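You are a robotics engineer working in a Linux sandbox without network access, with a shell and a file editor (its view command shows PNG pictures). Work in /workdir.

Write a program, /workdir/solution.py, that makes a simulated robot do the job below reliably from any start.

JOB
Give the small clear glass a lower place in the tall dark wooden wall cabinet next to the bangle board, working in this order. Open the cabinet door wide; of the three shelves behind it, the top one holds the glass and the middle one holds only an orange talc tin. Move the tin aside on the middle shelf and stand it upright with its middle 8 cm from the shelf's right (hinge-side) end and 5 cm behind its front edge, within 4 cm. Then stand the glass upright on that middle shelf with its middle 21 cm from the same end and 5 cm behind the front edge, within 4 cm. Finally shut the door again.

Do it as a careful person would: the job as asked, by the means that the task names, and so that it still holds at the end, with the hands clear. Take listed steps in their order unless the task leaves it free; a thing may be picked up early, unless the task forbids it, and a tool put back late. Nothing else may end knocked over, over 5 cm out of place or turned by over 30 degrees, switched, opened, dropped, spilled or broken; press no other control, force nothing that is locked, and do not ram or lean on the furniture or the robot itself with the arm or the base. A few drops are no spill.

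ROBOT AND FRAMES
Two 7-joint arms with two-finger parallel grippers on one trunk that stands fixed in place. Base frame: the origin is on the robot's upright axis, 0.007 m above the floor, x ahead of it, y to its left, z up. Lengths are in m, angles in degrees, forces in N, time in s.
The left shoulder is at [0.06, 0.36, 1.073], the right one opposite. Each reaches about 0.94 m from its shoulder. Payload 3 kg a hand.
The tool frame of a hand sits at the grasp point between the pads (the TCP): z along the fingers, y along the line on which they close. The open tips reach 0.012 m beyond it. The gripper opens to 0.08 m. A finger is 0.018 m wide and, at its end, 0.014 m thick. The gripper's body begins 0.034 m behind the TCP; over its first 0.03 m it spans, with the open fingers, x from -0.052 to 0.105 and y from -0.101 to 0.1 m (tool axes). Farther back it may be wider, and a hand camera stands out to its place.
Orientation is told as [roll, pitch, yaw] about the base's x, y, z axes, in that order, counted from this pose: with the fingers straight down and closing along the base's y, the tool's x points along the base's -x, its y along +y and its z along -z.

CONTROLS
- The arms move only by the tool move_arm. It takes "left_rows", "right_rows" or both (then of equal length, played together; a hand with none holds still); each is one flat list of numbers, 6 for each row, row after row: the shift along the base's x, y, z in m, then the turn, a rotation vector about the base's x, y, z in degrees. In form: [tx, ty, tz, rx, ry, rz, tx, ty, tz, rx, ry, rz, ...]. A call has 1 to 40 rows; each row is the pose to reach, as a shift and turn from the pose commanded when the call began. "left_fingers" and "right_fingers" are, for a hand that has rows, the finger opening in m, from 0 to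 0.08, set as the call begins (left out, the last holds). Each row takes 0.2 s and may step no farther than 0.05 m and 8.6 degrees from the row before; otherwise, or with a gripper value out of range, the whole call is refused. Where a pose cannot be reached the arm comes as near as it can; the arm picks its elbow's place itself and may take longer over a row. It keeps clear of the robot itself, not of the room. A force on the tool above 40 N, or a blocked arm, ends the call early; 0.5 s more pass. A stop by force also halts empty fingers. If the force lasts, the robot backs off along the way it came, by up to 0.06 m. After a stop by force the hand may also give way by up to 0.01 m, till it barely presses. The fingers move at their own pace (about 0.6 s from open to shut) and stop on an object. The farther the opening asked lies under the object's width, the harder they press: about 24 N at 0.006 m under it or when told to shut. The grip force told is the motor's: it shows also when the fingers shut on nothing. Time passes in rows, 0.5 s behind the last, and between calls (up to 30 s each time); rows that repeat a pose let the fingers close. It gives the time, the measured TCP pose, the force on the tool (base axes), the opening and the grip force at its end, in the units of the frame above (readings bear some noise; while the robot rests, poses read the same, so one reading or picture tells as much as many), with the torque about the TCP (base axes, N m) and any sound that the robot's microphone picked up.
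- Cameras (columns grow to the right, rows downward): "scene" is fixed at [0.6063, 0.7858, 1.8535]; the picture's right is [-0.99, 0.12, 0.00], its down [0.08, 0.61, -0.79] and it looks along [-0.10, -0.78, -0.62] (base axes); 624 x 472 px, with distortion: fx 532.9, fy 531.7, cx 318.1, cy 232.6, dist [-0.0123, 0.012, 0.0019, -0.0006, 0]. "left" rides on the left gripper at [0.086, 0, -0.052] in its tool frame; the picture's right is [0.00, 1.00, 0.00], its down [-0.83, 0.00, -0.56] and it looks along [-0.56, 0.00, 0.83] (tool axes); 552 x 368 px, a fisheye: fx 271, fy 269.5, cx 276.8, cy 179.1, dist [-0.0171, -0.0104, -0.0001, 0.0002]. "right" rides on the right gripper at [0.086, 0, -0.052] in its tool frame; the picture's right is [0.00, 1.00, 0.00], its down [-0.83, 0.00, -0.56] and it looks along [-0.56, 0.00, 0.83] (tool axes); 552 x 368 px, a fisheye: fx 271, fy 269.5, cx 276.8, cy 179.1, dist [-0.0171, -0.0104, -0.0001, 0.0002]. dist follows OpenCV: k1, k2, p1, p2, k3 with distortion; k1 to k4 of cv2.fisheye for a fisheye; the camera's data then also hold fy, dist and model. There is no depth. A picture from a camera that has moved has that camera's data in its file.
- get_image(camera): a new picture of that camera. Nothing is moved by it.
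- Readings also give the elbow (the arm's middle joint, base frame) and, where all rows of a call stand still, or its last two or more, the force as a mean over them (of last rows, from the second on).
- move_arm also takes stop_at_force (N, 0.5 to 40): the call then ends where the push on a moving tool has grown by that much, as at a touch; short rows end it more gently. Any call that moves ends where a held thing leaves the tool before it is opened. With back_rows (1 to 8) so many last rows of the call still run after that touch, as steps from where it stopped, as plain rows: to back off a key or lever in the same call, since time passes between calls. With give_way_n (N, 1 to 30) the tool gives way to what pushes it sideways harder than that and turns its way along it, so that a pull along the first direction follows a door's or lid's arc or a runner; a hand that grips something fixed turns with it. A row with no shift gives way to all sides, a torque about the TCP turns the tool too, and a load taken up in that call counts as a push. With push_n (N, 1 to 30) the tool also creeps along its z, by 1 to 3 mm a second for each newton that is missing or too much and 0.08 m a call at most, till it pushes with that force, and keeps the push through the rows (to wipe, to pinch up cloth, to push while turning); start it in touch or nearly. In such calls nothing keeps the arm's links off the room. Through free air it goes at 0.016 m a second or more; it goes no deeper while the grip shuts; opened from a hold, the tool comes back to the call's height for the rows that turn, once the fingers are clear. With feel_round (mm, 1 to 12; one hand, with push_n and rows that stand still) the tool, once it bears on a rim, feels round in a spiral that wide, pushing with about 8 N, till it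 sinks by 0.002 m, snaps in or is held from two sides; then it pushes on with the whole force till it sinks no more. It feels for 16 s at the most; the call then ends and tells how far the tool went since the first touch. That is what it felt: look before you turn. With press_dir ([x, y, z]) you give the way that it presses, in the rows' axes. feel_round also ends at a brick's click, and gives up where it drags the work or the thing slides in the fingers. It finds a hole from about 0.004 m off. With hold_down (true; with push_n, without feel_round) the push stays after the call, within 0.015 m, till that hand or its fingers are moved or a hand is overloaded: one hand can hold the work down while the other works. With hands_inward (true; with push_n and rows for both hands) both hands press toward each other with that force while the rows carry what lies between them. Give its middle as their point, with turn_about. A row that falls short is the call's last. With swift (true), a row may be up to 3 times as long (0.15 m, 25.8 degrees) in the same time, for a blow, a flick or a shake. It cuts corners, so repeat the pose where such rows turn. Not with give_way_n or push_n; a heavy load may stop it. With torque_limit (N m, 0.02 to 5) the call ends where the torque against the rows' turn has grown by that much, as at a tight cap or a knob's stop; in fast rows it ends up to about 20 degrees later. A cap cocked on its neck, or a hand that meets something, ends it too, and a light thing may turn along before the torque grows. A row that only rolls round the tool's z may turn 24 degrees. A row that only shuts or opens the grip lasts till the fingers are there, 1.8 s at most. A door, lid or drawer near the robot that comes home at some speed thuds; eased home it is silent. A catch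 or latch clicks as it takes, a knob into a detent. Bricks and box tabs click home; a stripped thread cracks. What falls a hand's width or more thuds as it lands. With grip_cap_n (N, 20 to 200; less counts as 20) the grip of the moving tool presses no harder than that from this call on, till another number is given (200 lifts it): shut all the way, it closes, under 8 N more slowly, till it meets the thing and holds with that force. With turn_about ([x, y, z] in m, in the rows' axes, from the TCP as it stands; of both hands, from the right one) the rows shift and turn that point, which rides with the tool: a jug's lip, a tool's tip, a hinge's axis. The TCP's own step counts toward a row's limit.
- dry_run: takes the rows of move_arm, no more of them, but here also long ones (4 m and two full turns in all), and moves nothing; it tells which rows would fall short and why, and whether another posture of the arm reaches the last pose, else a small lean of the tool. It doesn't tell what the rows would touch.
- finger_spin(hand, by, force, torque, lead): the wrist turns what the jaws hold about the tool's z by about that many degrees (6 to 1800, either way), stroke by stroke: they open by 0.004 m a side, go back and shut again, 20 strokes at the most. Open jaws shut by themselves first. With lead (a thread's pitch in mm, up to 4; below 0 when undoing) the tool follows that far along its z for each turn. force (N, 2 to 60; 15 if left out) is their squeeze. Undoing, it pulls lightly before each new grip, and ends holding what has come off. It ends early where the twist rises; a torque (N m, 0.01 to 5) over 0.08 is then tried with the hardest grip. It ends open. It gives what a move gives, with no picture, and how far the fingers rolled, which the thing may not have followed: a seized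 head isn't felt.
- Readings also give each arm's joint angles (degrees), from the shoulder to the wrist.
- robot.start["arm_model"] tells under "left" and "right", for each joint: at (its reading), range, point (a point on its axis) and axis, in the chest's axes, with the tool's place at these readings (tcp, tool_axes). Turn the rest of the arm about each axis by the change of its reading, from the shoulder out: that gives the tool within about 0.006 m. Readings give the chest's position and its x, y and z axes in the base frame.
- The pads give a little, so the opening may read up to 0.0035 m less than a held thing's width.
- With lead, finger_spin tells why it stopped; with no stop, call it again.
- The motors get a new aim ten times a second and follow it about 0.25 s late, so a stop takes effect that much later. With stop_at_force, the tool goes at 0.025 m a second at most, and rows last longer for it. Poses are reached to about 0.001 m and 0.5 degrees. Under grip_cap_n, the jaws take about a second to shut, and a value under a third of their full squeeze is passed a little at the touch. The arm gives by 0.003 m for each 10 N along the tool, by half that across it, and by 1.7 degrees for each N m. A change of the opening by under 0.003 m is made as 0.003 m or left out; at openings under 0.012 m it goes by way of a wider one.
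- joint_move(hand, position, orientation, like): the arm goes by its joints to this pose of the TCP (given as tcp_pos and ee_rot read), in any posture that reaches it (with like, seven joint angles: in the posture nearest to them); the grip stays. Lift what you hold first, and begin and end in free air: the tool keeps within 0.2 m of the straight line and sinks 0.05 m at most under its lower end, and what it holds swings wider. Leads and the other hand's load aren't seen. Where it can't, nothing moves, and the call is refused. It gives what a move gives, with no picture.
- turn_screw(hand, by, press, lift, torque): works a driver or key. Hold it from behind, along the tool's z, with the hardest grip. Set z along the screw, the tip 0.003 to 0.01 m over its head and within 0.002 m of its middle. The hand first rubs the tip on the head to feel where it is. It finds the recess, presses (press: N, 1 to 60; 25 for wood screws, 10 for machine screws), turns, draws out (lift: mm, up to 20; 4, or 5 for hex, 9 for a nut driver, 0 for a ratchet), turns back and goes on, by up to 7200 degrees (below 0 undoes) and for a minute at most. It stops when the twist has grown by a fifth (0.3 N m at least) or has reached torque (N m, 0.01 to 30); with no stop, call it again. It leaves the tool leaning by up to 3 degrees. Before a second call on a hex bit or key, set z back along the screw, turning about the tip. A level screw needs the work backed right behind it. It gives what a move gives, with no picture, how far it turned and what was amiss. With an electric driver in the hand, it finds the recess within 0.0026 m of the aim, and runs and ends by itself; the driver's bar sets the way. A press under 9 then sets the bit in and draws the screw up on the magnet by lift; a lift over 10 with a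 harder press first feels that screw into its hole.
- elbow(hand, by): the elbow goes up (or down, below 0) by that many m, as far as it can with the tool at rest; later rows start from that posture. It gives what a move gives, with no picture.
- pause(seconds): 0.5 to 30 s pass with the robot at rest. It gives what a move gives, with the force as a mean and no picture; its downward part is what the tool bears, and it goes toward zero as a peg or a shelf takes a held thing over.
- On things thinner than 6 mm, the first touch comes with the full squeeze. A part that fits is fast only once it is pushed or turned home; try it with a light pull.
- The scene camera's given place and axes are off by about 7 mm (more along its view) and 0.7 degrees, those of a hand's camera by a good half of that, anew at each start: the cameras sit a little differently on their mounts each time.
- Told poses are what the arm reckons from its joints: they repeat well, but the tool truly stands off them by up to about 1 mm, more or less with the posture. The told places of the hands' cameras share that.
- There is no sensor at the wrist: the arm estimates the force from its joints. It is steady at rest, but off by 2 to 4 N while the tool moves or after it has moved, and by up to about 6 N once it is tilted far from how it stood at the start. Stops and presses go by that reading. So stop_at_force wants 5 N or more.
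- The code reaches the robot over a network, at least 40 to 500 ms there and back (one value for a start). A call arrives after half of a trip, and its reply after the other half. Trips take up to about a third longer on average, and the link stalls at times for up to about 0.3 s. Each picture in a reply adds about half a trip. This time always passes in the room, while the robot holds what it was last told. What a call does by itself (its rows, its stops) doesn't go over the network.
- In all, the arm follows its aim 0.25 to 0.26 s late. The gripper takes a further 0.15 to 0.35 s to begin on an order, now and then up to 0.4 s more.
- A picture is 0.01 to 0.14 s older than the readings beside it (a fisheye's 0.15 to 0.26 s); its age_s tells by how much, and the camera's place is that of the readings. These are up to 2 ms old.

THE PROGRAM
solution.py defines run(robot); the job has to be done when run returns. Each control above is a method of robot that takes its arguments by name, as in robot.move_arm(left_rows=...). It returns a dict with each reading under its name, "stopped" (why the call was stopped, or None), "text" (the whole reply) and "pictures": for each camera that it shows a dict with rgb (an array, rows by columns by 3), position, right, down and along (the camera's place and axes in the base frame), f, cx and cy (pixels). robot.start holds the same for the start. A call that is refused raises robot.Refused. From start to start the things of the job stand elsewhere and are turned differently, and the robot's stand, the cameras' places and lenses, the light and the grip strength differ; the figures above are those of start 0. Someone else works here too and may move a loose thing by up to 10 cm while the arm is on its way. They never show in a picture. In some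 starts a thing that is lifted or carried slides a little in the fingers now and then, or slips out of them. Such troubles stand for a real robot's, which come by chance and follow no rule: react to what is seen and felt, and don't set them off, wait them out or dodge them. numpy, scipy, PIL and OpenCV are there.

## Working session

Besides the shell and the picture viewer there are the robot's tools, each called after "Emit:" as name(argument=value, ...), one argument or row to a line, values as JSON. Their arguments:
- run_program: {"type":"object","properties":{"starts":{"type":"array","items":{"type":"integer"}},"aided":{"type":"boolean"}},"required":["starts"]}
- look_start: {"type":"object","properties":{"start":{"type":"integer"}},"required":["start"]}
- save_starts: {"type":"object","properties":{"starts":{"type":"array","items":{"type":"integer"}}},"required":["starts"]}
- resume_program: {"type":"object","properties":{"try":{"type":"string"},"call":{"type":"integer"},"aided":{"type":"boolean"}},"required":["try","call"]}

Start 0 reads:
time: 0.0
left_tcp_pos: [0.2882, 0.172, 1.5297]
left_ee_rot: [-0.1, -0.1, -0.1]
left_force: [0.0, 0.0, 0.0]
left_torque: [0.0, 0.0, 0.0]
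left_grip_width: 0.0799
left_grip_force: 0.1
left_joint angles: [26.0, -13.9, 8.5, 56.7, 3.0, 136.9, 36.4]
left_elbow: [0.058, 0.3481, 1.399]
right_tcp_pos: [0.3119, -0.1249, 1.5292]
right_ee_rot: [0.0, 0.0, 0.0]
right_force: [0.0, 0.0, 0.0]
right_torque: [0.0, 0.0, 0.0]
right_grip_width: 0.0799
right_grip_force: 0.0
right_joint angles: [38.7, -3.1, 3.8, 44.4, 0.3, 138.7, 42.8]
right_elbow: [0.1067, -0.3151, 1.3929]
chest position: [0.0001, 0.0001, 1.073]
chest axes: [[1.0, -0.0003, 0.0], [0.0003, 1.0, 0.0], [0.0, 0.0, 1.0]]
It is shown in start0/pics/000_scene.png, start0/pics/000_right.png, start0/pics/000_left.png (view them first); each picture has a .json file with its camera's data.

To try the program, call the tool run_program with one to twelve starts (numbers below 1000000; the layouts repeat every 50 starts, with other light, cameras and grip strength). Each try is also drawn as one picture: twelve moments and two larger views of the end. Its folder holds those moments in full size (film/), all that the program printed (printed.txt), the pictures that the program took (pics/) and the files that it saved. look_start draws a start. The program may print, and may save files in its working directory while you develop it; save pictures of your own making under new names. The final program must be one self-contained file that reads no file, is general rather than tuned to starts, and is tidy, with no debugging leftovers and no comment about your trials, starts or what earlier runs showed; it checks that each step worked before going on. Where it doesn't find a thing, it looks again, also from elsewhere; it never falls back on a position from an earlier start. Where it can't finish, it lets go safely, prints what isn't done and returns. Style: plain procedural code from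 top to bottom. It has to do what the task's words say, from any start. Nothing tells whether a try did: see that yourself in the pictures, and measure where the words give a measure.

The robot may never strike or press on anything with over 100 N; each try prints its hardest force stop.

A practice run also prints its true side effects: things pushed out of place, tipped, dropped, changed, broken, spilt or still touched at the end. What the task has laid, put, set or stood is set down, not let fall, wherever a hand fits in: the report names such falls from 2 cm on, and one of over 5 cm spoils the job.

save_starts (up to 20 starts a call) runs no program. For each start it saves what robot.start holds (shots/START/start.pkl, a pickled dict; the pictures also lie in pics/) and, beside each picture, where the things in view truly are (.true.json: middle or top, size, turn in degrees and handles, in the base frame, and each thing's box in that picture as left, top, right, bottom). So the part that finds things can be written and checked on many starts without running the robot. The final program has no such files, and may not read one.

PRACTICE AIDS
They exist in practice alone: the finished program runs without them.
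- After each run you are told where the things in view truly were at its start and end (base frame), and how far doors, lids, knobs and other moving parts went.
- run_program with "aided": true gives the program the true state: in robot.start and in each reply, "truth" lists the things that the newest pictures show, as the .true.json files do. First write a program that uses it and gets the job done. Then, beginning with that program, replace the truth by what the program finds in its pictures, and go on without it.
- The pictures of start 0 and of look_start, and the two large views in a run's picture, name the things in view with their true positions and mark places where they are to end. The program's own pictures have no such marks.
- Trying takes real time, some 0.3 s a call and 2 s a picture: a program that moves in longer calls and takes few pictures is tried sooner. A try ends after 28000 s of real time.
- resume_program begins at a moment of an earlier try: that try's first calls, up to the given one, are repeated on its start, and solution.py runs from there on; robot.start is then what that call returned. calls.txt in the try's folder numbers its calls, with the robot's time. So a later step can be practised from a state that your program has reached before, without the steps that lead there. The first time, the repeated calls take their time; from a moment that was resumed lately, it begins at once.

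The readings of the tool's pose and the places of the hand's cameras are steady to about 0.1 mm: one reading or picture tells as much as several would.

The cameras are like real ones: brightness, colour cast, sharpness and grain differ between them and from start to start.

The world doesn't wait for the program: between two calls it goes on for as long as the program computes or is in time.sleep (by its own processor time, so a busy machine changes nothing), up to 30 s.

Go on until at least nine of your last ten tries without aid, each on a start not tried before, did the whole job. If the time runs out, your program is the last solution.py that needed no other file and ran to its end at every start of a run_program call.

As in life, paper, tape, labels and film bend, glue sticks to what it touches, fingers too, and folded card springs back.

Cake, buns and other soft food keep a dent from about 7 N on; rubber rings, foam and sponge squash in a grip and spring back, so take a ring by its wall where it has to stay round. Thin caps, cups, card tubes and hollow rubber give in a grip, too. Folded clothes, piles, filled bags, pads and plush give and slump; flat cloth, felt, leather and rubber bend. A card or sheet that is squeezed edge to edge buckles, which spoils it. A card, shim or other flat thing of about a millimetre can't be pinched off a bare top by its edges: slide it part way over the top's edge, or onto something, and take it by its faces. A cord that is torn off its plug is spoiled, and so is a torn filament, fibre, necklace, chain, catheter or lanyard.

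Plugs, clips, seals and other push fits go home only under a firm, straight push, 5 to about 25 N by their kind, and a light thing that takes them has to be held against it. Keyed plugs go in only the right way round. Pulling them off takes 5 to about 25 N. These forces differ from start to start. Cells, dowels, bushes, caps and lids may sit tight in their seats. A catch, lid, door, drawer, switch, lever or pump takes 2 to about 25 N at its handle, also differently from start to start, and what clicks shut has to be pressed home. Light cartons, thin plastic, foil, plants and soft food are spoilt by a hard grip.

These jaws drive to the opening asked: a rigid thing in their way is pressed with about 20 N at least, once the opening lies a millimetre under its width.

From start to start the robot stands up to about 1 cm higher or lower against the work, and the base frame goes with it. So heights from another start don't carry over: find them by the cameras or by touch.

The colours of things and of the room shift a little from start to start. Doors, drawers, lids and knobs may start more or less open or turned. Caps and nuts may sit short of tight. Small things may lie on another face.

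```bash
cd /workdir; ls -laR . | head -50; cat start0/pics/*.json; nproc; python3 -c "import cv2, scipy, numpy; print(cv2.__version__, scipy.__version__, numpy.__version__)"
```

```text
.:
total 16
drwxr-xr-x  4 agent agent 4096 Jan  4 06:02 .
drwxr-xr-x 22 root  root  4096 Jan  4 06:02 ..
drwxr-xr-x  2 agent agent 4096 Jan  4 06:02 pics
drwxr-xr-x  3 agent agent 4096 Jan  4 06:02 start0

./pics:
total 8
drwxr-xr-x 2 agent agent 4096 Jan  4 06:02 .
drwxr-xr-x 4 agent agent 4096 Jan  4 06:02 ..

./start0:
total 12
drwxr-xr-x 3 agent agent 4096 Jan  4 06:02 .
drwxr-xr-x 4 agent agent 4096 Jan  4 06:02 ..
drwxr-xr-x 2 agent agent 4096 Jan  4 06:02 pics

./start0/pics:
total 1028
drwxr-xr-x 2 agent agent   4096 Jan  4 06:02 .
drwxr-xr-x 3 agent agent   4096 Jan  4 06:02 ..
-rw-r--r-- 1 agent agent    274 Jan  1  1970 000_left.json
-rw-r--r-- 1 agent agent 305984 Jan  1  1970 000_left.png
-rw-r--r-- 1 agent agent    272 Jan  1  1970 000_right.json
-rw-r--r-- 1 agent agent 299606 Jan  1  1970 000_right.png
-rw-r--r-- 1 agent agent    274 Jan  1  1970 000_scene.json
-rw-r--r-- 1 agent agent 420193 Jan  1  1970 000_scene.png
{"position": [0.2019, 0.1728, 1.5813], "right": [0.0022, 1.0, -0.0009], "down": [0.8254, -0.0013, 0.5646], "along": [0.5646, -0.002, -0.8254], "f": 271.0, "cx": 276.8, "cy": 179.1, "fy": 269.5, "dist": [-0.0171, -0.0104, -0.0001, 0.0002], "model": "fisheye", "age_s": 0.241}{"position": [0.2247, -0.1259, 1.58], "right": [0.0009, 1.0, 0.0009], "down": [0.8262, -0.0014, 0.5633], "along": [0.5633, 0.0002, -0.8262], "f": 271.0, "cx": 276.8, "cy": 179.1, "fy": 269.5, "dist": [-0.0171, -0.0104, -0.0001, 0.0002], "model": "fisheye", "age_s": 0.198}{"position": [0.6063, 0.7858, 1.8535], "right": [-0.9925, 0.1222, 0.0], "down": [0.0755, 0.6133, -0.7862], "along": [-0.096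, -0.7803, -0.618], "f": 532.9, "cx": 318.1, "cy": 232.6, "fy": 531.7, "dist": [-0.0123, 0.012, 0.0019, -0.0006, 0], "model": "radial", "age_s": 0.106}2
4.12.0 1.16.1 2.3.5
```

View /workdir/start0/pics/000_scene.png

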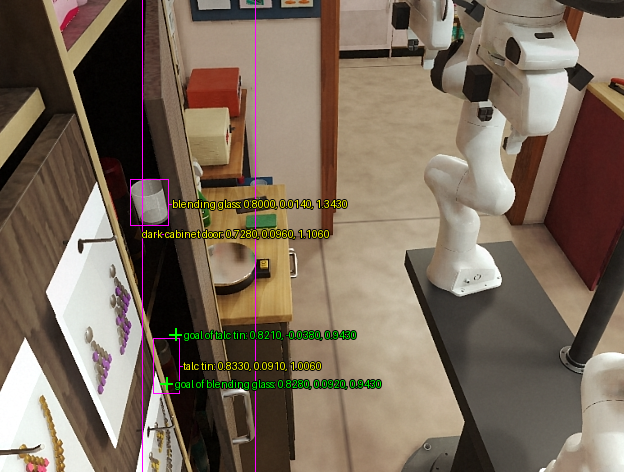

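View /workdir/start0/pics/000_right.png

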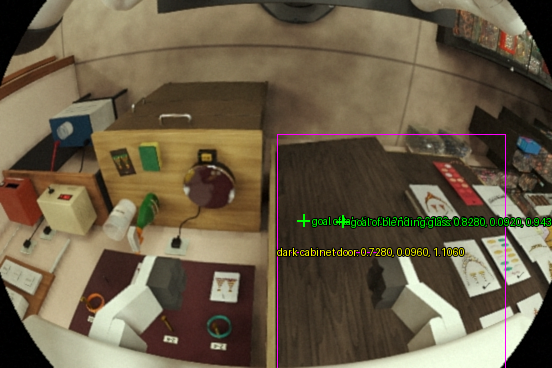

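View /workdir/start0/pics/000_left.png

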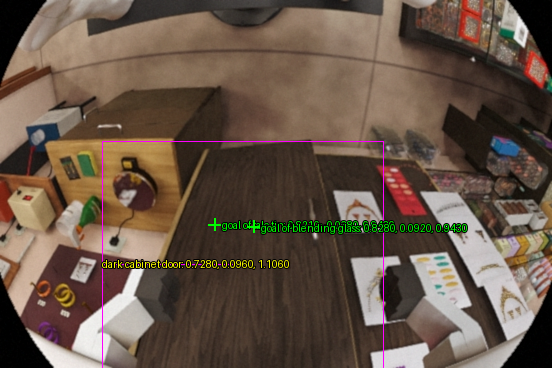

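Emit:
save_starts(
  starts=[0,1,2,3,4,5,6,7,8,9,10,11,12,13,14,15,16,17,18,19],
)

```text
shots/0: start.pkl, pics/000_scene.true.json, pics/000_right.true.json, pics/000_left.true.json
shots/1: start.pkl, pics/000_scene.true.json, pics/000_right.true.json, pics/000_left.true.json
shots/2: start.pkl, pics/000_scene.true.json, pics/000_right.true.json, pics/000_left.true.json
shots/3: start.pkl, pics/000_scene.true.json, pics/000_right.true.json, pics/000_left.true.json
shots/4: start.pkl, pics/000_scene.true.json, pics/000_right.true.json, pics/000_left.true.json
shots/5: start.pkl, pics/000_scene.true.json, pics/000_right.true.json, pics/000_left.true.json
shots/6: start.pkl, pics/000_scene.true.json, pics/000_right.true.json, pics/000_left.true.json
shots/7: start.pkl, pics/000_scene.true.json, pics/000_right.true.json, pics/000_left.true.json
shots/8: start.pkl, pics/000_scene.true.json, pics/000_right.true.json, pics/000_left.true.json
shots/9: start.pkl, pics/000_scene.true.json, pics/000_right.true.json, pics/000_left.true.json
shots/10: start.pkl, pics/000_scene.true.json, pics/000_right.true.json, pics/000_left.true.json
shots/11: start.pkl, pics/000_scene.true.json, pics/000_right.true.json, pics/000_left.true.json
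shots/12: start.pkl, pics/000_scene.true.json, pics/000_right.true.json, pics/000_left.true.json
shots/13: start.pkl, pics/000_scene.true.json, pics/000_right.true.json, pics/000_left.true.json
shots/14: start.pkl, pics/000_scene.true.json, pics/000_right.true.json, pics/000_left.true.json
shots/15: start.pkl, pics/000_scene.true.json, pics/000_right.true.json, pics/000_left.true.json
shots/16: start.pkl, pics/000_scene.true.json, pics/000_right.true.json, pics/000_left.true.json
shots/17: start.pkl, pics/000_scene.true.json, pics/000_right.true.json, pics/000_left.true.json
shots/18: start.pkl, pics/000_scene.true.json, pics/000_right.true.json, pics/000_left.true.json
shots/19: start.pkl, pics/000_scene.true.json, pics/000_right.true.json, pics/000_left.true.json
```

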